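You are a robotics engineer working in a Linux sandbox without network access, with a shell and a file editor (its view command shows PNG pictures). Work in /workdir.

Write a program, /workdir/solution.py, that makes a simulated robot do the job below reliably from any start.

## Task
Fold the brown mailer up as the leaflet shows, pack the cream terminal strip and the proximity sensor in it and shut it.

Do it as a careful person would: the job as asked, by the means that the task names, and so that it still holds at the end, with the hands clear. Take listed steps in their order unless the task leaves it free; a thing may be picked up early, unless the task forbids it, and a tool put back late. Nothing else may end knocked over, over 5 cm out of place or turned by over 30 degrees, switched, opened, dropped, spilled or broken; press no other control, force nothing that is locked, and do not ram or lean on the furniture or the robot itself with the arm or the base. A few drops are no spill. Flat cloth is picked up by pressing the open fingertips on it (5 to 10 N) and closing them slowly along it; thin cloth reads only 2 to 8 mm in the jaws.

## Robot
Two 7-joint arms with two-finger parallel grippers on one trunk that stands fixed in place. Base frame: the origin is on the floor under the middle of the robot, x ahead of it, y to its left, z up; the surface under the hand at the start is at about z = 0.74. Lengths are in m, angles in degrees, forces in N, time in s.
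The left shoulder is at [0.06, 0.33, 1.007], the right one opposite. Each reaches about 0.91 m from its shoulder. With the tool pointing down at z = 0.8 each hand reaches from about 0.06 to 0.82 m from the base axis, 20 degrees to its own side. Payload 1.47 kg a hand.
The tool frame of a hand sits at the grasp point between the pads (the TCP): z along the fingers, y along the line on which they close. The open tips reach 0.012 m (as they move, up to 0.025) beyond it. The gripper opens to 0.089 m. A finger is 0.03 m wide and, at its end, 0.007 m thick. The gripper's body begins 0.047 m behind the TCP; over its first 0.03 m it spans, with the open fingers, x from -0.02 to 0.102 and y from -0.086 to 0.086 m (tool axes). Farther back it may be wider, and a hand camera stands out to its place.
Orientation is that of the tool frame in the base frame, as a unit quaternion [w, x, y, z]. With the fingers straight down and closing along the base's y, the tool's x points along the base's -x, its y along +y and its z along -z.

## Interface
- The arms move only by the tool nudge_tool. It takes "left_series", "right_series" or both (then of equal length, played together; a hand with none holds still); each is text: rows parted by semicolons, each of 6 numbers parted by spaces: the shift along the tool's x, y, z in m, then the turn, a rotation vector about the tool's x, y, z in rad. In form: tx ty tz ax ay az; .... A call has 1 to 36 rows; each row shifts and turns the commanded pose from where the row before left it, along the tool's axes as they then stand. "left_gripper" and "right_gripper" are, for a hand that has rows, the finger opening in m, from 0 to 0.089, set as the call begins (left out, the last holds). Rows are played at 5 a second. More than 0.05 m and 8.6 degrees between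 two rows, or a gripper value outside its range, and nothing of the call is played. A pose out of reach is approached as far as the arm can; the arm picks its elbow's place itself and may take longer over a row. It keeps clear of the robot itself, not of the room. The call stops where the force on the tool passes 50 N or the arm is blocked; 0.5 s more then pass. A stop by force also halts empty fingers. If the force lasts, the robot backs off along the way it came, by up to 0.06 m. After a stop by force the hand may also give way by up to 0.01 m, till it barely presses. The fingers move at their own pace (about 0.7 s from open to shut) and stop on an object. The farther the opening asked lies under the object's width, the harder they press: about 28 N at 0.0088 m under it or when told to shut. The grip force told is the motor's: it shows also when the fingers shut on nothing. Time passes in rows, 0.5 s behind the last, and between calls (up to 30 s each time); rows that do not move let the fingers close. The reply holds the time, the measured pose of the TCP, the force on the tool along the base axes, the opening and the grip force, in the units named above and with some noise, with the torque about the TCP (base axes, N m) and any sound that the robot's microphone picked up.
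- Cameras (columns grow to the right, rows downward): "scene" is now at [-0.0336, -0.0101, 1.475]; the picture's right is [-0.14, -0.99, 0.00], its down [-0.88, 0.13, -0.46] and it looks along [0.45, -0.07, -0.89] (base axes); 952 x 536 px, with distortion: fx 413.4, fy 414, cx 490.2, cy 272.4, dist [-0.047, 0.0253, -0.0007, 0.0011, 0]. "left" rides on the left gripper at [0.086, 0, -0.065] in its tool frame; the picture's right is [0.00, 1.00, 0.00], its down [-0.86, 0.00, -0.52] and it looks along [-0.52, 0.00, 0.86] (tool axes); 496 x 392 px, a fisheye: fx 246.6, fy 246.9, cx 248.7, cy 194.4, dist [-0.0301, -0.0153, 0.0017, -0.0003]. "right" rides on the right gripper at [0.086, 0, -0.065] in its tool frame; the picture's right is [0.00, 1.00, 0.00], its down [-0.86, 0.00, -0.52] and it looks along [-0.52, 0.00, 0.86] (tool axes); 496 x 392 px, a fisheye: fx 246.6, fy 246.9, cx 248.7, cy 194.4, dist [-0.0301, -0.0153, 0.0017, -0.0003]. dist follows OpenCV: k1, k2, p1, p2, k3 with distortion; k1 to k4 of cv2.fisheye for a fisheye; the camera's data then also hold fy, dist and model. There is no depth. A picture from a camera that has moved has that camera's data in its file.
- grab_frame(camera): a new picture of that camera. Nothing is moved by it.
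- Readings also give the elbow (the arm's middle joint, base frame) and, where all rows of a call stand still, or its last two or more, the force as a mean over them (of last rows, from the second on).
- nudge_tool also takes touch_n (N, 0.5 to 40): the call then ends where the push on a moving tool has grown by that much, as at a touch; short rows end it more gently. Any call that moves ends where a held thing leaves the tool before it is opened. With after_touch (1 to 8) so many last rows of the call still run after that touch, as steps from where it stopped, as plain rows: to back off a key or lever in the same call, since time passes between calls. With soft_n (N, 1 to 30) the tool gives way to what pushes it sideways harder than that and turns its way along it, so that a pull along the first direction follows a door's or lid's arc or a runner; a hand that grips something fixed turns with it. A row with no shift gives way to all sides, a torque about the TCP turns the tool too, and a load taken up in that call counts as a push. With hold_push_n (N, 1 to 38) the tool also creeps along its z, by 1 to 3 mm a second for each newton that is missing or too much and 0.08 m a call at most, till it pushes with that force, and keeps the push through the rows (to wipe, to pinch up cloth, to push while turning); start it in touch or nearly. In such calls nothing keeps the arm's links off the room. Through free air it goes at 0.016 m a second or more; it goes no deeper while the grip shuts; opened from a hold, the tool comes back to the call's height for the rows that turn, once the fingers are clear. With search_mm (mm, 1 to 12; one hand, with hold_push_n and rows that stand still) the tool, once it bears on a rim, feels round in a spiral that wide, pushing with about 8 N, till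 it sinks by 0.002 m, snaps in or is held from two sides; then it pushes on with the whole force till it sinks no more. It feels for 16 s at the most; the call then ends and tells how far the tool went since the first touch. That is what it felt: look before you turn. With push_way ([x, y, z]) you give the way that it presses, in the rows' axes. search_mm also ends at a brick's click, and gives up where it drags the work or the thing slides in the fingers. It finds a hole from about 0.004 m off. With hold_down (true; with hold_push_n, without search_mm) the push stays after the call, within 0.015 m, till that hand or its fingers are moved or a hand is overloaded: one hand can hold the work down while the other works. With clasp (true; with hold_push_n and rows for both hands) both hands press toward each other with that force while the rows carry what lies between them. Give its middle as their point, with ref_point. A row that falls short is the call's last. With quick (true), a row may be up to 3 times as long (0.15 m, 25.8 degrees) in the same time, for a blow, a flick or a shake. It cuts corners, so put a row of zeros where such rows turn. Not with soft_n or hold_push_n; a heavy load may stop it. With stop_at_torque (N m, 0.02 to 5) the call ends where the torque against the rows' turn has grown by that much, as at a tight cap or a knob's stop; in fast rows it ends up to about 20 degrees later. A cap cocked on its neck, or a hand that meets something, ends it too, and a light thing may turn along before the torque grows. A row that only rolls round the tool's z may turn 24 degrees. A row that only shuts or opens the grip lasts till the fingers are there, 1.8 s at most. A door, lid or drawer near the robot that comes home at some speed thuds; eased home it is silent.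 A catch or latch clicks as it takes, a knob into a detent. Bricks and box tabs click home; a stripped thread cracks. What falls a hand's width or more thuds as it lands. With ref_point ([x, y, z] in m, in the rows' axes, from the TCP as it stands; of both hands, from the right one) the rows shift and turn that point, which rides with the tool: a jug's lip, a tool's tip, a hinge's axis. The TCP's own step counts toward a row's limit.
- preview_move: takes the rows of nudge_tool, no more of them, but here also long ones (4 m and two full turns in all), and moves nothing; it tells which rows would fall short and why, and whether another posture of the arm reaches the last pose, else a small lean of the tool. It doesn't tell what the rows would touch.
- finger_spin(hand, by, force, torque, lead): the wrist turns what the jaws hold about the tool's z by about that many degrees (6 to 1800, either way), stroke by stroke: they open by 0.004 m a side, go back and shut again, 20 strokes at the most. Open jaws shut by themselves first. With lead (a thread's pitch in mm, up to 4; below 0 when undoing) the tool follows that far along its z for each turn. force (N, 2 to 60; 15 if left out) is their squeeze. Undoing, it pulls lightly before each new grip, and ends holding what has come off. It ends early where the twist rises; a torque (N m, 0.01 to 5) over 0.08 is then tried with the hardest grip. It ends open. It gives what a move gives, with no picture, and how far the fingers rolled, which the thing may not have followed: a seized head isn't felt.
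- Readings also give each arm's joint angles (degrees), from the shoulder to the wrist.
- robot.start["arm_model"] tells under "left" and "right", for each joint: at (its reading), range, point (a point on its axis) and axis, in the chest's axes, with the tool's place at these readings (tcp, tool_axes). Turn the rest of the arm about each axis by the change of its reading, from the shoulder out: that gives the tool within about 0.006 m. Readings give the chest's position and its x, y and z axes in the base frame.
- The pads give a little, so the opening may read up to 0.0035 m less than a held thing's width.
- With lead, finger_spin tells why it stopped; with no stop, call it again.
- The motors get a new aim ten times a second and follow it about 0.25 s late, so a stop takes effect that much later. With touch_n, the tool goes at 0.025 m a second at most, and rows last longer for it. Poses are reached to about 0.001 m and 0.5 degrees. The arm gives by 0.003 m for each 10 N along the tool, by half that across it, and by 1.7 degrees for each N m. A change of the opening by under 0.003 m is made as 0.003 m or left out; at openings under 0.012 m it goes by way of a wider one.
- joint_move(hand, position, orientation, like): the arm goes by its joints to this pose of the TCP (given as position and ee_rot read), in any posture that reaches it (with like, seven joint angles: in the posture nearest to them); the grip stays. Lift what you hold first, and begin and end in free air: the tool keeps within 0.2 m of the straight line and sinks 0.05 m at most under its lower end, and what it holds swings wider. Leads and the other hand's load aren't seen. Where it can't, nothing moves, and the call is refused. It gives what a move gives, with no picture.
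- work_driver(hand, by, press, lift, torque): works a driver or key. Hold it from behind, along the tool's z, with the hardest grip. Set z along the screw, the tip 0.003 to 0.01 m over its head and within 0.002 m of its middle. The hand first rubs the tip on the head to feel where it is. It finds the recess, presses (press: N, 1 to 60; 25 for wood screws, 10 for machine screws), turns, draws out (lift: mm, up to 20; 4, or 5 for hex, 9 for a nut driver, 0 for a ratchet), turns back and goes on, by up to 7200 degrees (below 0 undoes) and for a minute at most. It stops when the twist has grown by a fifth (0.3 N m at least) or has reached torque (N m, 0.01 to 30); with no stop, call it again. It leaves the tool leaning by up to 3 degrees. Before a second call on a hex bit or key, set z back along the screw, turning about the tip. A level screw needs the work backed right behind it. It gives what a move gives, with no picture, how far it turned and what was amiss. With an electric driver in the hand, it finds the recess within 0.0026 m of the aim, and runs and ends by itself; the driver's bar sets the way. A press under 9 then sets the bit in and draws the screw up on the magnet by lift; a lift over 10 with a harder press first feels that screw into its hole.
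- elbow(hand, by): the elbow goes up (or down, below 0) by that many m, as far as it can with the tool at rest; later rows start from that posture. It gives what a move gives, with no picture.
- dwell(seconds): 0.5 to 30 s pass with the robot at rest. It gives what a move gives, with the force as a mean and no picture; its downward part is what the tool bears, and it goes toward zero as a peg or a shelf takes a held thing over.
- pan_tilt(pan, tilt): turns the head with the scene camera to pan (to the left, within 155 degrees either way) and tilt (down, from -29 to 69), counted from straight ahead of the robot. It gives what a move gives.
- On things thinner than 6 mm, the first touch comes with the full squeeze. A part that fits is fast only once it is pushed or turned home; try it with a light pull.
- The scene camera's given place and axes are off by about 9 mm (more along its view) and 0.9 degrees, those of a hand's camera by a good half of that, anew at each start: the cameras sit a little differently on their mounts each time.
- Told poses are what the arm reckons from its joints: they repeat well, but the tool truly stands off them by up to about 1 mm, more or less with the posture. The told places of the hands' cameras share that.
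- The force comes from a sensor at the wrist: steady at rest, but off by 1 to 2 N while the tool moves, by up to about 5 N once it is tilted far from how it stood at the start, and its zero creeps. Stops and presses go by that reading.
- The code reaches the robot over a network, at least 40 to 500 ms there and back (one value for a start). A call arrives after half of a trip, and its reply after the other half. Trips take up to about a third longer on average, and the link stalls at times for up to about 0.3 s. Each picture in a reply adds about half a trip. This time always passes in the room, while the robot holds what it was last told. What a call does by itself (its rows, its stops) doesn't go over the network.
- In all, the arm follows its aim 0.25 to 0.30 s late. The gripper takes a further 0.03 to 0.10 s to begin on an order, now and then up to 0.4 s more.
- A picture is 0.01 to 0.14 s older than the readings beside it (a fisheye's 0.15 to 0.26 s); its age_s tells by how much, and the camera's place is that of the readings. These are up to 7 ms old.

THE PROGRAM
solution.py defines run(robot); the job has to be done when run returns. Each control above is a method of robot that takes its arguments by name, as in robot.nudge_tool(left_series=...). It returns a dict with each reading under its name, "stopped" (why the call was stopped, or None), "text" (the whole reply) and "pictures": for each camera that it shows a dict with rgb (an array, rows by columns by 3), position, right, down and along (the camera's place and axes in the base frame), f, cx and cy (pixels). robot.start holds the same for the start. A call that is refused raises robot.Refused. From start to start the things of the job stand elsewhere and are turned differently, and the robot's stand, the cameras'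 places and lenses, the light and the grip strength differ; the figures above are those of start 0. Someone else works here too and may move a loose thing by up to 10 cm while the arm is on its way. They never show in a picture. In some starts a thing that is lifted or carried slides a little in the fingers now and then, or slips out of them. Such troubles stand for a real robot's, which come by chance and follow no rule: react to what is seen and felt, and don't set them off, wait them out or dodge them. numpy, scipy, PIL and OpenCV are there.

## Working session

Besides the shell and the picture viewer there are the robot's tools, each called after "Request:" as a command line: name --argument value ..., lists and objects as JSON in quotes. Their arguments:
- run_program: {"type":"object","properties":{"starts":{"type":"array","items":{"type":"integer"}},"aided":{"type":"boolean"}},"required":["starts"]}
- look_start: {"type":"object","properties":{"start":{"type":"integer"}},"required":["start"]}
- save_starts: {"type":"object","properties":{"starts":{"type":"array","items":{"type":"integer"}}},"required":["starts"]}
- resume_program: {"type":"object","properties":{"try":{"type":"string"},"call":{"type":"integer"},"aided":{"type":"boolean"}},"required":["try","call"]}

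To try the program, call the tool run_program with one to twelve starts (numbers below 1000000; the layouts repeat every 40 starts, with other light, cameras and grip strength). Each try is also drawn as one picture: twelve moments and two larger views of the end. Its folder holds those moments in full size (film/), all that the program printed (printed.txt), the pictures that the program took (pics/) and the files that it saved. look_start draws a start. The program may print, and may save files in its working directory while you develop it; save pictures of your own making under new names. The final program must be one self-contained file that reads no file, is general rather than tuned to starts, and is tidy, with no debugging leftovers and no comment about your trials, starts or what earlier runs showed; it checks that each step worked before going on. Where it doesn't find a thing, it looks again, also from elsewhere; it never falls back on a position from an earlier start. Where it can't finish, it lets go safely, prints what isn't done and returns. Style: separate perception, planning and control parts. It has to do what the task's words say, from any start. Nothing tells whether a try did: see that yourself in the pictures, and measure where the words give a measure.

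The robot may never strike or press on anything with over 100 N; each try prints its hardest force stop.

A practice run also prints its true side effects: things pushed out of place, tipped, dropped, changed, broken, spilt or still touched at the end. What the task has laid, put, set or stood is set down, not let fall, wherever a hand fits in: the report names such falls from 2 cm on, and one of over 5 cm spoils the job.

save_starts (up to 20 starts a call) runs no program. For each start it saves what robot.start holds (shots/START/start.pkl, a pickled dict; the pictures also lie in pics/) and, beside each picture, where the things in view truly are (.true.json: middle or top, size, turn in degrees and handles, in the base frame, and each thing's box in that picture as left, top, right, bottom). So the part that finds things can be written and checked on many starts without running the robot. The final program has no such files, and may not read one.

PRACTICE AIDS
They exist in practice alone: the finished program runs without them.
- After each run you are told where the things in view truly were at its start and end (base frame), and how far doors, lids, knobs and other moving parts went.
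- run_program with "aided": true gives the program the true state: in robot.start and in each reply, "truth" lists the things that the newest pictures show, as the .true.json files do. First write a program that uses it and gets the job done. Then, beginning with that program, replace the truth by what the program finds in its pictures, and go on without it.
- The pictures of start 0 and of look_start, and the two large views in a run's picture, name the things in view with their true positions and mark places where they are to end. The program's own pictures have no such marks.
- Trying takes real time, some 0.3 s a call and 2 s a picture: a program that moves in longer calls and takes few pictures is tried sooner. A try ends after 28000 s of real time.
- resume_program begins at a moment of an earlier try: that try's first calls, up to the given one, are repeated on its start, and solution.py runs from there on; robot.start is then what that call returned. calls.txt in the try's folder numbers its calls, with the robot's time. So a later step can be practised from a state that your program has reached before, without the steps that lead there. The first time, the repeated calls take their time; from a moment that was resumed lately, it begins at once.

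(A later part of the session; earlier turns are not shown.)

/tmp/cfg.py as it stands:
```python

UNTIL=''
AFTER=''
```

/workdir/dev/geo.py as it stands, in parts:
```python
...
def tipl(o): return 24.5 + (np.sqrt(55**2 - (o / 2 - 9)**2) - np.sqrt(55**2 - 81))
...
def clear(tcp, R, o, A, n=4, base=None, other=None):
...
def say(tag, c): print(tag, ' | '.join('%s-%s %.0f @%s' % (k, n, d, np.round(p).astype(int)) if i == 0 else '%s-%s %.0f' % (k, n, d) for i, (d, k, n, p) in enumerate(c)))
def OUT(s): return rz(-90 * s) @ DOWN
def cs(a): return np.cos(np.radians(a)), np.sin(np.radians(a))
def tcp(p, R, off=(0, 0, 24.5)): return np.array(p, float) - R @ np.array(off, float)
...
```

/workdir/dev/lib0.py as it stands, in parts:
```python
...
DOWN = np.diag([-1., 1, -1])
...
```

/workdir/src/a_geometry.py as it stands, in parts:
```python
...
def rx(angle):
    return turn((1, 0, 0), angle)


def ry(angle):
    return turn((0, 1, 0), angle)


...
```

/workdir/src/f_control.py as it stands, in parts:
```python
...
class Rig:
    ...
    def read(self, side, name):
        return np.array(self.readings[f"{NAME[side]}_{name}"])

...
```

```bash
cd /workdir; for n in 038 039 040 041; do echo "--- $n"; sed -n '/^def run/,$p' runs/${n}_start6/solution.py | cut -c1-230; done; tail -n 22 runs/041_start6/printed.txt | cut -c1-170
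```

```text
--- 038
def run(robot):
    g = Rig(robot); g.quiet = True
    M = locate(g); s = 1; A, B = 'left', 'right'
    sync(g, 'left'); sync(g, 'right')
    g.jump(A, tuck_pinch(M, s, 0, y=130)); print(g.last[A + '_joint angles'])
    g.go(A, [tuck_pinch(M, s, 0)], grip=.03); g.grip(A, 0)
    def rep(tag):
        g.wait(.5); p, R = g.pose(A); T = M.P(*(HINGE + [0, 0, 109.7]))
        m = np.array(g.last[A + '_wrist_torque']) + np.cross(p - T, g.F(A))
        note(g, M, '%s m=%.3f' % (tag, (M.R.T @ m)[1]), A, keys=('lid', 'tuck'))
    rep('0'); a0 = 0
    for a1 in (10, 30, 60, 90, 122, 'w', 115, 108, 100, 90, 80, 70, 80, 90, 100, 110, 122, 75):
        if a1 == 'w': g.wait(12); rep('w'); continue
        g.play({A: [tuck_pinch(M, s, a) for a in lin(a0, a1, 4)]}); rep(str(a1)); a0 = a1
    print(g.last[A + '_joint angles'])
    g.grip(A, .02); rep('open'); g.go(A, [tuck_pinch(M, s, 75, y=140)]); rep('out')
--- 039
def run(robot):
    g = Rig(robot); g.quiet = True
    M = locate(g); s = 1; A, B = 'left', 'right'
    sync(g, 'left'); sync(g, 'right'); g.shift(A, [0, .05, .03])
    g.jump(A, tuck_pinch(M, s, 0, y=150)); print(g.last[A + '_joint angles'])
    g.go(A, [tuck_pinch(M, s, 0)], grip=.03); g.grip(A, 0)
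    def rep(tag):
        g.wait(.5); p, R = g.pose(A); T = M.P(*(HINGE + [0, 0, 109.7]))
        m = np.array(g.last[A + '_wrist_torque']) + np.cross(p - T, g.F(A))
        note(g, M, '%s m=%.3f' % (tag, (M.R.T @ m)[1]), A, keys=('lid', 'tuck'))
    rep('0'); a0 = 0
    for a1 in (10, 30, 60, 90, 122, 'w', 115, 108, 100, 90, 80, 70, 80, 90, 100, 110, 122, 75):
        if a1 == 'w': g.wait(12); rep('w'); continue
        g.play({A: [tuck_pinch(M, s, a) for a in lin(a0, a1, 4)]}); rep(str(a1)); a0 = a1
    print(g.last[A + '_joint angles'])
    g.grip(A, .02); rep('open'); g.go(A, [tuck_pinch(M, s, 75, y=140)]); rep('out')
--- 040
def run(robot):
    g = Rig(robot); g.quiet = True
    M = locate(g); s = 1; A, B = 'left', 'right'
    sync(g, 'left'); sync(g, 'right'); g.shift(A, [0, .06, .05])
    fold_wing(g, M, 1)
    g.wait(10)
    leave_wing(g, M, -1); leave_wing(g, M, 1)
    g.shift(A, [0, .03, .15]); g.shift(B, [0, -.03, .1]); g.grip(B, 0)
    M = locate(g)
    H = rx(25) @ rz(180) @ DOWN
    g.jump(B, at(M, (-32, -130, 130), H, TIP)); print(g.last[B + '_joint angles'])
    g.go(B, [at(M, (-32, -89, 95), H, TIP)])
    hold(g, M, B, -32, -89, H, 12, z=67); note(g, M, 'held', B, keys=KL)
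    o = .05
    p, R = tuck_pose(M, s, 0, 60, o, -10, y=25)
    g.grip(A, o)
    g.jump(A, (p + [0, 0, .05], R)); print(g.last[A + '_joint angles'])
    g.go(A, [(p, R)]); note(g, M, 'above', A, keys=KL)
    a0 = 60
    for a1 in (90, 105, 114):
        g.play({A: [tuck_pose(M, s, 0, a, o, -10 - max(0, a - 90) * .6, y=25) for a in lin(a0, a1, 4)]}); note(g, M, 'tuck %d' % a1, A, keys=KL); a0 = a1
    a0 = 0
    for a1 in (10, 25, 40, 50, 56, 60, 64):
        g.play({A: [tuck_pose(M, s, a, 114, o, a - 25 - a * .1, y=25) for a in lin(a0, a1, 2.5)]}); note(g, M, 'lid %d' % a1, A, keys=KL); a0 = a1
    g.snap('scene', 'a'); g.snap('right', 'b')
--- 041
def run(robot):
    g = Rig(robot); g.quiet = True
    M = locate(g); s = 1; A, B = 'left', 'right'
    M.R = rz(23.1); M.o = np.array([.4899, .089, .74])
    sync(g, 'left'); sync(g, 'right')
    o = .05
    g.play({A: [tuck_pose(M, s, a, 114, o, a - 25 - a * .1, y=25, r=43 - (a - 64)) for a in lin(64, 69, 1)]}); note(g, M, 'lid', A, keys=KL)
    unhold(g, B, .04); note(g, M, 'R off', A, keys=KL)
    H = rx(30) @ rz(180) @ DOWN
    def P(l, r=95, up=0):
        c, sn = cs(l)
        return at(M, HINGE + [0, -50, 0] + r * np.array([-sn, 0, c]) + (3 + up) * np.array([c, 0, sn]), ry(90 - l) @ H, TIP)
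    g.go(B, [at(M, (-30, -110, 135), H, TIP), P(64, up=15)])
    g.go(B, [P(72)], step=.002, touch_n=2); note(g, M, 'R on', B, keys=KL)
    p, R = g.cmd[A]
    g.go(A, [(p + M.R @ [-.008, 0, .004], R)], grip=.062); note(g, M, 'L open', B, keys=KL)
    g.shift(A, M.R @ [-.04, .02, .07]); g.shift(A, [0, .1, .03]); note(g, M, 'L off', B, keys=KL)
    for l in (72, 78, 84, 88, 92):
        g.go(B, [P(l)], step=.002, touch_n=15); note(g, M, 'press %d' % l, B, keys=KL)
    g.wait(12); note(g, M, 'w', B, keys=KL)
    g.go(B, [P(80)], step=.002); note(g, M, 'up', B, keys=KL)
    g.shift(B, [0, -.03, .06]); g.wait(5); note(g, M, 'off', B, keys=KL)
    g.snap('scene', 'a'); g.snap('right', 'b')
locate [490.   89.6] 23.4 5 F=89.5 B=91.2 lo=89.6 ro=89.9 lt=84.0 rt=80.5 ri=98.7 lid=60.3 lw=103.2 rw=103.1 tuck=112.3
lid      p[-24.1  25.3  79.3] f[0.4 1.  2.2] c[0.5 0.9 1. ] y23 t0 B=91.2 lid=62.1 lw=103.2 rw=103.1 tuck=113.3
R off    p[-23.9  24.2  79.5] f[-0.1 -0.2  2.8] c[2.3 0.1 1. ] y23 t0 B=91.2 lid=62.2 lw=103.2 rw=103.1 tuck=111.8
R on     p[-26.4 -49.7 110.7] f[ 0.1 -0.5 -0.1] c[2.3 0.1 1. ] y23 t0 B=91.2 lid=63.2 lw=103.2 rw=103.1 tuck=111.1
L open   p[-25.9 -49.7 110.8] f[ 0.5 -0.3 -0.1] c[-0.8  0.4  1. ] y23 t0 B=91.2 lid=62.4 lw=103.2 rw=103.1 tuck=104.9
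L off    p[-25.9 -49.7 110.8] f[ 0.5 -0.1  0.2] c[-2.1 -0.2  1. ] y22 t0 B=91.2 lid=62.0 lw=103.2 rw=103.1 tuck=104.9
press 72 p[-32.5 -49.8  95.8] f[ 0.1 -0.6  0.8] c[-3.5 -0.7  1. ] y22 t0 B=91.2 lid=71.2 lw=103.2 rw=103.1 tuck=102.8
press 78 p[-35.2 -49.6  86.9] f[ 0.1 -0.3 -0.1] c[-4.8 -1.2  1. ] y22 t0 B=91.2 lid=76.9 lw=103.2 rw=103.1 tuck=100.0
press 84 p[-37.4 -49.6  77.1] f[ 0.4 -0.4  0.5] c[-6.1 -1.8  1. ] y22 t0 B=91.2 lid=83.3 lw=103.2 rw=103.1 tuck=95.7
press 88 p[-38.1 -49.4  70.7] f[ 0.5 -0.6  0.9] c[-7.  -1.4  1. ] y22 t0 B=91.2 lid=87.5 lw=103.2 rw=103.1 tuck=92.1
press 92 p[-38.2 -49.5  65.1] f[-0.   0.2  1.4] c[-7.4 -2.3  1. ] y22 t0 B=91.2 lid=91.2 lw=103.2 rw=103.1 tuck=88.4
w        p[-38.1 -49.7  65.1] f[-0.3  0.1  1.3] c[-7.4 -2.3  1. ] y22 t0 B=91.1 lid=91.3 lw=103.1 rw=103.1 tuck=88.3
up       p[-36.  -50.1  83.9] f[-0.2 -0.4 -0.4] c[-7.4 -2.3  1. ] y22 t0 B=91.1 lid=91.3 lw=103.1 rw=103.1 tuck=88.3
off      p[-48.4 -77.  144.2] f[-0.1 -0.6 -0.5] c[-7.4 -2.3  1. ] y22 t0 B=91.1 lid=91.3 lw=103.1 rw=103.1 tuck=88.3
```

```bash
cd /workdir; cat > /tmp/a.py <<'EOF'
exec(open('/workdir/dev/geo.py').read())
A=dict(F=90,B=90,lfe=90,rfe=90,lbe=90,rbe=90,lo=90,ro=90,lt=80,rt=80,li=99,ri=99)
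for pitch in (-10,-15):
  for y,o,lean in ((25,30,0),(25,42,0),(27,38,0),(22,42,0),(30,42,0)):
    for x in (0,16):
      R=ry(pitch)@DOWN; say('p%d y%d o%d x%d'%(pitch,y,o,x),clear(tcp((x,y,3+6.5),R,(0,0,tipl(o))),R,o,A,4))
for th in (140,146,150):
    R=ry(th-90)@rx(-15)@OUT(1); c,s=cs(th); p=(-56.5-31*c,27,1.5+31*s)
    for b in (35,45): say('front %d b%d'%(th,b),[v for v in clear(tcp(p,R),R,3,dict(F=th,B=b),12) if v[2]!='F'][:4])
EOF
python3 /tmp/a.py
```

```text
p-10 y25 o30 x0 link-lt 3 @[-25  85  69] | link-li 3 | f+-base 4 | f--base 4
p-10 y25 o30 x16 block-lid 1 @[ 54   6 120] | link-lt 3 | link-li 3 | f+-base 4
p-10 y25 o42 x0 link-lt 1 @[-25  87  68] | link-li 1 | f+-base 4 | f--base 4
p-10 y25 o42 x16 block-lid 0 @[ 55   6 119] | link-lt 1 | link-li 1 | f+-base 4
p-10 y27 o38 x0 link-lt 1 @[-24  86  67] | link-li 1 | f+-base 4 | f--base 4
p-10 y27 o38 x16 block-lid 0 @[ 55   8 119] | link-lt 1 | link-li 1 | f+-base 4
p-10 y22 o42 x0 link-lt 2 @[-25  86  69] | link-li 3 | f+-base 4 | f--base 4
p-10 y22 o42 x16 block-lid 0 @[ 55   3 119] | link-lt 2 | link-li 3 | f+-base 4
p-10 y30 o42 x0 link-lt -1 @[-21  87  66] | link-li -1 | link-lo 3 | f+-base 4
p-10 y30 o42 x16 link-lt -1 @[-5 87 66] | link-li -1 | block-lid 0 | link-lo 3
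p-15 y25 o30 x0 link-lt 0 @[-30  87  68] | link-li 1 | f+-base 3 | f--base 3
p-15 y25 o30 x16 link-lt 0 @[-14  87  68] | link-li 1 | f+-base 3 | f--base 3
p-15 y25 o42 x0 link-lt -1 @[-30  87  66] | link-li 0 | f+-base 3 | f--base 3
p-15 y25 o42 x16 link-lt -1 @[-14  87  66] | link-li 0 | f+-base 3 | f--base 3
p-15 y27 o38 x0 link-lt -1 @[-30  88  66] | link-li -1 | f+-base 3 | f--base 3
p-15 y27 o38 x16 link-lt -1 @[-14  88  66] | link-li -1 | f+-base 3 | f--base 3
p-15 y22 o42 x0 link-lt 1 @[-30  86  67] | link-li 1 | f+-base 3 | f--base 3
p-15 y22 o42 x16 link-lt 1 @[-14  86  67] | link-li 1 | f+-base 3 | f--base 3
p-15 y30 o42 x0 link-lt -1 @[-26  89  65] | link-li -1 | link-lo 1 | f+-base 3
p-15 y30 o42 x16 link-lt -1 @[-10  89  65] | link-li -1 | link-lo 1 | f+-base 3
front 140 b35 f+-base 11 @[-19  44  14] | link-base 14 | f+-table 14 | f--base 17
front 140 b45 wrist-tuck 10 @[190  81 151] | body-lid 10 | wrist-lid 11 | wrist-lw 11
front 146 b35 link-base 4 @[44 56  7] | link-table 7 | f+-base 7 | body-base 9
front 146 b45 wrist-lw -1 @[152  94  97] | body-lid -1 | wrist-tuck -1 | body-lw -1
front 150 b35 body-lw -1 @[118  84  44] | wrist-lw -1 | body-lid -1 | link-base -1
front 150 b45 body-B -1 @[85 37 30] | link-base -1 | body-lw -1 | wrist-tuck -1
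```

```bash
cd /workdir; ls; ls src dev; wc -l src/*.py; cat dev/b.sh; cat src/a_geometry.py src/b_mailer.py
```

```text
__pycache__
dev
pics
runs
shots
solution.py
src
start0
v
dev:
b.sh
cam.py
e.py
geo.py
hook.py
k1.py
lib0.py
lib1.py
lib2.py
mk.sh
s1.py
s2.py
s3.py
s4.py
s5.py
survey.py
t1.py
t2.py
t3.py

src:
a_geometry.py
b_mailer.py
c_perception.py
d_ways.py
e_postures.py
f_control.py
g_job.py
  102 src/a_geometry.py
   77 src/b_mailer.py
  233 src/c_perception.py
  274 src/d_ways.py
  169 src/e_postures.py
  132 src/f_control.py
  320 src/g_job.py
 1307 total
#!/bin/bash
# b.sh final | b.sh [until] [run after]
cd /workdir
if [ "$1" = final ]; then cat src/[a-z]_*.py > solution.py; else
python3 - "$@" <<'PY' > /tmp/cfg.py
import sys,pickle,base64
a=sys.argv[1:]+['']*3
print('\nUNTIL=%r\nAFTER=%r'%(a[0],a[2]))
if a[2]:
    model,st=pickle.load(open('runs/%s/states.pkl'%a[1],'rb'))
    print('STATE=%r'%base64.b64encode(pickle.dumps((model,st[a[2]])))); print('resume at call',st[a[2]][0],file=sys.stderr)
PY
cat src/[a-z]_*.py /tmp/cfg.py dev/hook.py > solution.py; fi
python3 -m py_compile solution.py
"""Folds a die-cut mailer, packs two parts in it and shuts it, with two arms.

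Lengths are in mm and angles in degrees; a pose is a 4 x 4 matrix. The mailer's frame lies on the
table under the middle of its floor, x toward the lid, y to the left. A side is +1 (left) or -1 (right).
"""
import re
from dataclasses import dataclass, field, replace

import cv2
import numpy as np
from scipy.optimize import least_squares
from scipy.spatial.transform import Rotation

LEFT, RIGHT = 1, -1
NAME = {LEFT: "left", RIGHT: "right"}
TABLE_Z = 740.0


class Failed(Exception):
    """A step did not work and cannot be put right."""


# ======================================================================================
# Geometry
# ======================================================================================

def cos_sin(angle):
    return np.cos(np.radians(angle)), np.sin(np.radians(angle))


def turn(axis, angle):
    x, y, z = axis
    cross = np.array([[0, -z, y], [z, 0, -x], [-y, x, 0]], float)
    c, s = cos_sin(angle)
    return np.eye(3) + s * cross + (1 - c) * cross @ cross


def rx(angle):
    return turn((1, 0, 0), angle)


def ry(angle):
    return turn((0, 1, 0), angle)


def rz(angle):
    return turn((0, 0, 1), angle)


def rotvec(rotation):
    return Rotation.from_matrix(rotation).as_rotvec()


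def pose_of(position=(0, 0, 0), rotation=np.eye(3)):
    pose = np.eye(4)
    pose[:3, :3], pose[:3, 3] = rotation, position
    return pose


def about(point, rotation):
    """The motion that turns space about a point."""
    return pose_of(point - rotation @ point, rotation)


def shifted(pose, shift):
    return pose_of(shift) @ pose


def apply(pose, points):
    return np.asarray(points, float) @ pose[:3, :3].T + pose[:3, 3]


def gap(a, b):
    """Distance and angle between two poses."""
    return np.linalg.norm(b[:3, 3] - a[:3, 3]), np.degrees(np.linalg.norm(rotvec(a[:3, :3].T @ b[:3, :3])))


def blend(a, b, share):
    rotation = Rotation.from_rotvec(share * rotvec(a[:3, :3].T @ b[:3, :3])).as_matrix()
    return pose_of(a[:3, 3] + share * (b[:3, 3] - a[:3, 3]), a[:3, :3] @ rotation)


def densify(start, poses, step, angle_step):
    """The way from start through the poses, in steps no longer than those given."""
    way = []
    for pose in poses:
        distance, angle = gap(start, pose)
        count = max(1, int(np.ceil(max(distance / step, angle / angle_step) - 1e-6)))
        way += [blend(start, pose, (i + 1) / count) for i in range(count)]
        start = pose
    return way


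def span(first, last, step):
    """Even steps from just after first up to last."""
    return np.linspace(first, last, max(1, int(np.ceil(abs(last - first) / step))) + 1)[1:]


def resample(polygon, step):
    corners = np.asarray(polygon, float)
    return np.vstack([a + np.outer(span(0, 1, step / np.linalg.norm(b - a)), b - a)
                      for a, b in zip(corners, np.roll(corners, -1, axis=0))])


# ======================================================================================
# The mailer
# ======================================================================================

CARD = 3.0
HALF_DEPTH, HALF_WIDTH = 56.5, 93.3
BACK_HEIGHT, SIDE_HEIGHT = 62.8, 67.0
EAR_Y, WING_Y = 90.0, 82.0
FRONT_EDGE, TUCK_CREASE, TUCK_EDGE = 117.4, 229.0, 284.7


def cutting_plan():
    """Each panel of the flat blank: its parent, a point and the axis of its crease, its outline."""
    def mirrored(half):
        return half + [(x, -y) for x, y in reversed(half)]

    lid_x = HALF_DEPTH + BACK_HEIGHT
    front = [(-HALF_DEPTH, EAR_Y), (-FRONT_EDGE, EAR_Y), (-FRONT_EDGE, 10), (-FRONT_EDGE + 7, 7), (-FRONT_EDGE + 10, 1)]
    tuck = [(TUCK_CREASE, 76.7), (262, 76.7), (273, 73.5), (281, 65), (TUCK_EDGE, 53)]
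    ear = [(59.5, EAR_Y), (59.5, 141), (100.5, 141), (113.8, 117.3), (116.2, EAR_Y)]
    wing = [(122, WING_Y), (124, 90), (128, 99), (135.5, 109), (148, 120.5), (168, 134.7), (202.5, 134.7), (220.5, WING_Y)]
    inner = [(52.5, 163.2), (49.3, 222.7), (39, 222.7), (37, 226), (21, 226), (19, 222.7)]
    plan = {
        "floor": (None, None, None, mirrored([(-HALF_DEPTH, HALF_WIDTH), (HALF_DEPTH, HALF_WIDTH)])),
        "front": ("floor", (-HALF_DEPTH, 0), (0, 1), mirrored(front)),
        "back": ("floor", (HALF_DEPTH, 0), (0, -1), mirrored([(HALF_DEPTH, EAR_Y), (lid_x, EAR_Y)])),
        "lid": ("back", (lid_x, 0), (0, -1), mirrored([(lid_x, WING_Y), (TUCK_CREASE, WING_Y)])),
        "tuck": ("lid", (TUCK_CREASE, 0), (0, -1), mirrored(tuck)),
    }
    for side, name in NAME.items():
        for part, parent, outline in (
                ("front ear", "front", [(-x, y) for x, y in ear]),
                ("back ear", "back", ear),
                ("wing", "lid", wing),
                ("outer", "floor", [(-56.3, HALF_WIDTH), (-56.3, 156.3), (56.3, 156.3), (56.3, HALF_WIDTH)]),
                ("top", name + " outer", [(-53, 156.3), (-53, 163.2), (53, 163.2), (53, 156.3)]),
                ("inner", name + " top", inner + [(-x, y) for x, y in reversed(inner)])):
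            crease = (0, side * outline[0][1])
            plan[f"{name} {part}"] = (parent, crease, (side, 0), [(x, side * y) for x, y in outline])
    return plan


PANELS = cutting_plan()
RIMS = {name: resample(panel[3], 5.0) for name, panel in PANELS.items()}


def panel_poses(folds):
    """Where each panel of the flat blank gets to, in the mailer's frame, with the creases so bent."""
    poses = {"floor": np.eye(4)}
    for name, (parent, point, axis, _) in PANELS.items():
        if parent:
            poses[name] = poses[parent] @ about(np.array([*point, CARD / 2]), turn((*axis, 0), folds.get(name, 0)))
    return poses


@dataclass(frozen=True)
class Mailer:
    """Where the mailer lies and how far each of its creases is bent."""
    x: float
    y: float
    yaw: float
    folds: dict = field(default_factory=dict)

    @property
    def frame(self):
        return pose_of((self.x, self.y, TABLE_Z), rz(self.yaw))

    def folded(self, folds):
        return replace(self, folds={**self.folds, **folds})

    def rims(self, heights=(0, CARD)):
        """The outline of each panel, at these depths in the card, as loops of points."""
        frame = self.frame
        return [apply(frame @ pose, np.c_[RIMS[name], np.full(len(RIMS[name]), height)])
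                for name, pose in panel_poses(self.folds).items() for height in heights]
```

```bash
cd /workdir; cat src/c_perception.py
```

```text
# ======================================================================================
# Perception
# ======================================================================================

CARD_TINT, TABLE_TINT = 0.18, 0.065
MOUNT_ERROR = {"scene": (6.0, 0.6), "left": (3.5, 0.35), "right": (3.5, 0.35)}


class View:
    """One picture with the camera that took it. Its tint is zero for the blue table and grows toward brown."""

    def __init__(self, camera, picture):
        self.camera = camera
        self.lens = {key: picture[key] for key in ("f", "fy", "cx", "cy", "dist", "model")}
        self.told = pose_of(1000 * np.asarray(picture["position"]),
                            np.column_stack([picture["right"], picture["down"], picture["along"]]))
        self.rgb = cv2.GaussianBlur(np.asarray(picture["rgb"], np.float32), (0, 0), 0.7)
        self.warmth = self.rgb[..., 0] - self.rgb[..., 2]
        self.tint = self.warmth / (self.rgb.sum(axis=2) + 12)

    def table(self):
        """Where the picture shows the table, in the light or in the shade."""
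        blue, light = self.tint < TABLE_TINT, self.rgb[..., 2]
        return blue & (light > 0.45 * np.median(light[blue])) if blue.any() else blue

    def place(self, mount):
        """The camera's pose once the error of its mount (shift, turn) is put right."""
        return self.told @ pose_of(mount[:3], Rotation.from_rotvec(np.radians(mount[3:6])).as_matrix())

    def project(self, points, mount):
        """Pixels of points; those outside the lens's field go far off the picture."""
        pose, k = self.place(mount), self.lens["dist"]
        x, y, z = np.moveaxis((points - pose[:3, 3]) @ pose[:3, :3], -1, 0)
        radius = np.hypot(x, y) + 1e-9
        angle = np.arctan2(radius, z)
        if self.lens["model"] == "fisheye":
            a2 = np.minimum(angle, 1.4) ** 2
            scale = angle * (1 + a2 * (k[0] + a2 * (k[1] + a2 * (k[2] + a2 * k[3])))) / radius
            u, v = x * scale, y * scale
        else:
            a, b = np.array([x, y]) * np.tan(np.minimum(angle, 1.1)) / radius
            r2 = a * a + b * b
            scale = 1 + r2 * (k[0] + r2 * (k[1] + r2 * k[4]))
            u = a * scale + 2 * k[2] * a * b + k[3] * (r2 + 2 * a * a)
            v = b * scale + k[2] * (r2 + 2 * b * b) + 2 * k[3] * a * b
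        return np.stack([u * self.lens["f"] + self.lens["cx"], v * self.lens["fy"] + self.lens["cy"]], axis=-1)


def sample(image, pixels):
    """An image's values at a two-dimensional array of pixels, zero off the image."""
    return cv2.remap(image, pixels.astype(np.float32), None, cv2.INTER_LINEAR)


@dataclass(frozen=True)
class Plan:
    """A level grid over the table, to see pictures from above."""
    x: float
    y: float
    rows: int
    columns: int
    cell: float

    def points(self, height):
        rows, columns = np.mgrid[:self.rows, :self.columns]
        return np.dstack([*self.place(rows, columns), np.full(rows.shape, TABLE_Z + height)])

    def place(self, row, column):
        return self.x + row * self.cell, self.y + column * self.cell

    def pixels(self, points):
        return ((np.asarray(points)[..., :2] - (self.x, self.y)) / self.cell)[..., ::-1]


WORKSPACE = Plan(0, -760, 270, 380, 4.0)


def fill(shape, loops, zoom=1):
    mask = np.zeros((shape[0] * zoom, shape[1] * zoom), np.uint8)
    for loop in loops:
        cv2.fillPoly(mask, [np.round(16 * (zoom * (loop + 0.5) - 0.5)).astype(np.int32)], 1, shift=4)
    return mask


def disc(radius):
    return cv2.getStructuringElement(cv2.MORPH_ELLIPSE, (2 * radius + 1,) * 2)


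@dataclass(frozen=True)
class Table:
    """The table's near edge, its two ends, and points on the low and the tall things that lie on it."""
    edge: float
    ends: tuple
    low: np.ndarray
    tall: np.ndarray


class Sight:
    """Finds things against the table, and learns from the mailer's outline how the cameras sit."""

    def __init__(self):
        self.mounts = {camera: np.zeros(7) for camera in MOUNT_ERROR}
        self.casts = {}

    def view(self, camera, picture):
        """A camera's first picture has to show some of the table: it tells that camera's colour cast."""
        view = View(camera, picture)
        if camera not in self.casts:
            light = view.rgb.sum(axis=2)
            self.casts[camera] = np.percentile(cv2.blur(view.tint, (5, 5))[light > 0.6 * np.median(light)], 3)
        view.tint -= self.casts[camera]
        return view

    def from_above(self, view, image, plan=WORKSPACE, height=CARD):
        return sample(image, view.project(plan.points(height), self.mounts[view.camera]))

    def shadow(self, view, mailer, plan):
        """The part of the table that the mailer hides from a camera."""
        eye = view.place(self.mounts[view.camera])[:3, 3]
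        loops = [eye + (rim - eye) * (eye[2] - TABLE_Z) / np.maximum(eye[2] - rim[:, 2:], 20) for rim in mailer.rims((0,))]
        return fill((plan.rows, plan.columns), [plan.pixels(loop) for loop in loops])

    def search(self, view, mailer, turns):
        """The mailer's rough place anywhere on the table, folded as given and turned by one of these angles."""
        half, cell = 110, WORKSPACE.cell
        evidence = self.from_above(view, (view.tint > CARD_TINT).astype(np.float32) - view.table())
        evidence = cv2.copyMakeBorder(evidence, half, half, half, half, cv2.BORDER_CONSTANT)
        patch = Plan(mailer.x - half * cell, mailer.y - half * cell, 2 * half + 1, 2 * half + 1, cell)
        found = []
        for yaw in mailer.yaw + np.asarray(turns):
            inside = self.shadow(view, replace(mailer, yaw=yaw), patch)
            template = (2.0 * inside - cv2.dilate(inside, disc(5))).astype(np.float32)
            _, score, _, (column, row) = cv2.minMaxLoc(cv2.matchTemplate(evidence, template, cv2.TM_CCORR))
            found.append((score / abs(template).sum(), *WORKSPACE.place(row, column), yaw))
        return Mailer(*max(found)[1:], mailer.folds)

    def agreement(self, view, mailer):
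        """Of what is seen along the mailer's outline, the share that is card inside and table outside."""
        inside = fill(view.tint.shape, [view.project(rim, self.mounts[view.camera]) for rim in mailer.rims()])
        inside = cv2.morphologyEx(inside, cv2.MORPH_CLOSE, disc(2))
        inner = cv2.erode(inside, disc(2)) > cv2.erode(inside, disc(5))
        outer = cv2.dilate(inside, disc(5)) > cv2.dilate(inside, disc(2))
        card, table = view.tint > CARD_TINT, view.table()
        right, wrong = card[inner].sum() + table[outer].sum(), table[inner].sum() + card[outer].sum()
        return right / max(right + wrong, 0.3 * (inner.sum() + outer.sum()), 1)

    def bare_table(self, view):
        """Two masks over the workspace: where the bare table is seen, and the table's whole top."""
        light = self.from_above(view, view.rgb[..., 2], height=0)
        bare = (self.from_above(view, view.tint, height=0) < TABLE_TINT) & (light > 0)
        lit = (bare & (light > 0.7 * np.median(light[bare]))).astype(np.uint8)
        _, labels, stats, _ = cv2.connectedComponentsWithStats(cv2.morphologyEx(lit, cv2.MORPH_OPEN, disc(6)))
        areas = stats[1:, cv2.CC_STAT_AREA]
        if not len(areas):
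            raise Failed("the table is not in sight")
        large = np.isin(labels, 1 + np.flatnonzero(areas > areas.max() / 8))
        return bare, fill(bare.shape, [cv2.convexHull(cv2.findNonZero(large.astype(np.uint8)))[:, 0]])

    def survey_table(self, view, mailer):
        bare, top = self.bare_table(view)
        things = (cv2.erode(top, disc(3)) > bare) & ~cv2.dilate(self.shadow(view, mailer, WORKSPACE), disc(3)).astype(bool)
        things = cv2.morphologyEx(things.astype(np.uint8), cv2.MORPH_OPEN, np.ones((2, 2)))
        _, labels, stats, _ = cv2.connectedComponentsWithStats(things)
        tall = stats[labels, cv2.CC_STAT_AREA] * WORKSPACE.cell ** 2 > 5000
        x, y = WORKSPACE.place(*np.nonzero(top))
        return Table(x[abs(y - mailer.y) < 150].min(), (y.min(), y.max()),
                     *(np.column_stack(WORKSPACE.place(*np.nonzero(things & kind))) for kind in (~tall, tall)))

    def match_outline(self, view, mailer, reach):
        """Pairs points of the mailer's outline with the nearest step from card to table in a picture.

        Gives the points' numbers, the pixels found and the outward normals there.
        """
        loops = [view.project(rim, self.mounts[view.camera]) for rim in mailer.rims()]
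        zoom = 3
        mask = cv2.morphologyEx(fill(view.tint.shape, loops, zoom), cv2.MORPH_CLOSE, disc(2 * zoom)).astype(np.float32)
        pixels = np.vstack(loops)
        along = np.vstack([np.roll(loop, -1, axis=0) - np.roll(loop, 1, axis=0) for loop in loops])
        normals = along[:, ::-1] * (1, -1) / (np.linalg.norm(along, axis=1, keepdims=True) + 1e-9)

        def beside(offsets):
            return pixels[:, None] + normals[:, None] * np.asarray(offsets)[:, None]

        covered = sample(mask, zoom * (beside([-4, -2, -0.6, 0.6, 2, 4]) + 0.5) - 0.5) > 0.5
        outward = covered[:, 1:3].all(axis=1) & ~covered[:, 3:].any(axis=1)
        inward = covered[:, 3:5].all(axis=1) & ~covered[:, :3].any(axis=1)
        in_picture = ((pixels > 4) & (pixels < np.array(view.tint.shape[::-1]) - 5)).all(axis=1)
        normals[inward] *= -1
        numbers = np.flatnonzero((outward | inward) & in_picture)
        pixels, normals = pixels[numbers], normals[numbers]
        if not len(numbers):
            return numbers, pixels, normals

        offsets = np.arange(-reach - 3, reach + 3.1, 0.5)
        tint, warmth = sample(view.tint, beside(offsets)), sample(view.warmth, beside(offsets))
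        before, after = slice(0, -11), slice(11, None)
        middle = (warmth[:, before] + warmth[:, after]) / 2
        first, second = warmth[:, 5:-6] - middle, warmth[:, 6:-5] - middle
        steps = (tint[:, before] > CARD_TINT) & (tint[:, after] < TABLE_TINT) & (first >= 0) & (second < 0)
        places = offsets[5:-6] + 0.5 * first / np.maximum(first - second, 1e-6)
        nearest = np.where(steps, abs(places), np.inf).argmin(axis=1)
        rows = np.arange(len(numbers))
        found = steps[rows, nearest]
        hits = pixels + normals * places[rows, nearest][:, None]
        return numbers[found], hits[found], normals[found]

    def fit(self, views, mailer, slack=10.0, creases=(), calibrate=False, reaches=(16, 8, 4, 2)):
        """Fits the mailer's place, the named creases and, if asked, the cameras' mounts to pictures."""
        cameras = sorted({view.camera for view in views}) if calibrate else []
        prior = np.r_[mailer.x, mailer.y, mailer.yaw, [mailer.folds.get(name, 0) for name in creases], np.zeros(7 * len(cameras))]
        spread = np.concatenate([[slack, slack, slack / 2], np.full(len(creases), 10.0)]
                                + [np.r_[np.repeat(MOUNT_ERROR[camera], 3), 0.5] for camera in cameras])

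        def unpack(values):
            mounts = dict(zip(cameras, values[3 + len(creases):].reshape(-1, 7)))
            return Mailer(*values[:3], {**mailer.folds, **dict(zip(creases, values[3:]))}), {**self.mounts, **mounts}

        def misses(values, matches):
            guess, mounts = unpack(values)
            points = np.vstack(guess.rims())
            return [((view.project(points[numbers], mounts[view.camera]) - hits) * normals).sum(axis=1) + mounts[view.camera][6]
                    for view, (numbers, hits, normals) in zip(views, matches)]

        values = prior.copy()
        for reach in reaches:
            matches = [self.match_outline(view, unpack(values)[0], reach) for view in views]
            for _ in range(3):
                weights = 0.5 / np.sqrt(1 + (np.concatenate(misses(values, matches)) / (reach / 4)) ** 2)
                values = least_squares(lambda v: np.r_[weights * np.concatenate(misses(v, matches)), (v - prior) / spread],
                                       values, method="lm", x_scale=spread, max_nfev=2 * len(values) + 4).x
            self.mounts = unpack(values)[1]
        return unpack(values)[0]
```

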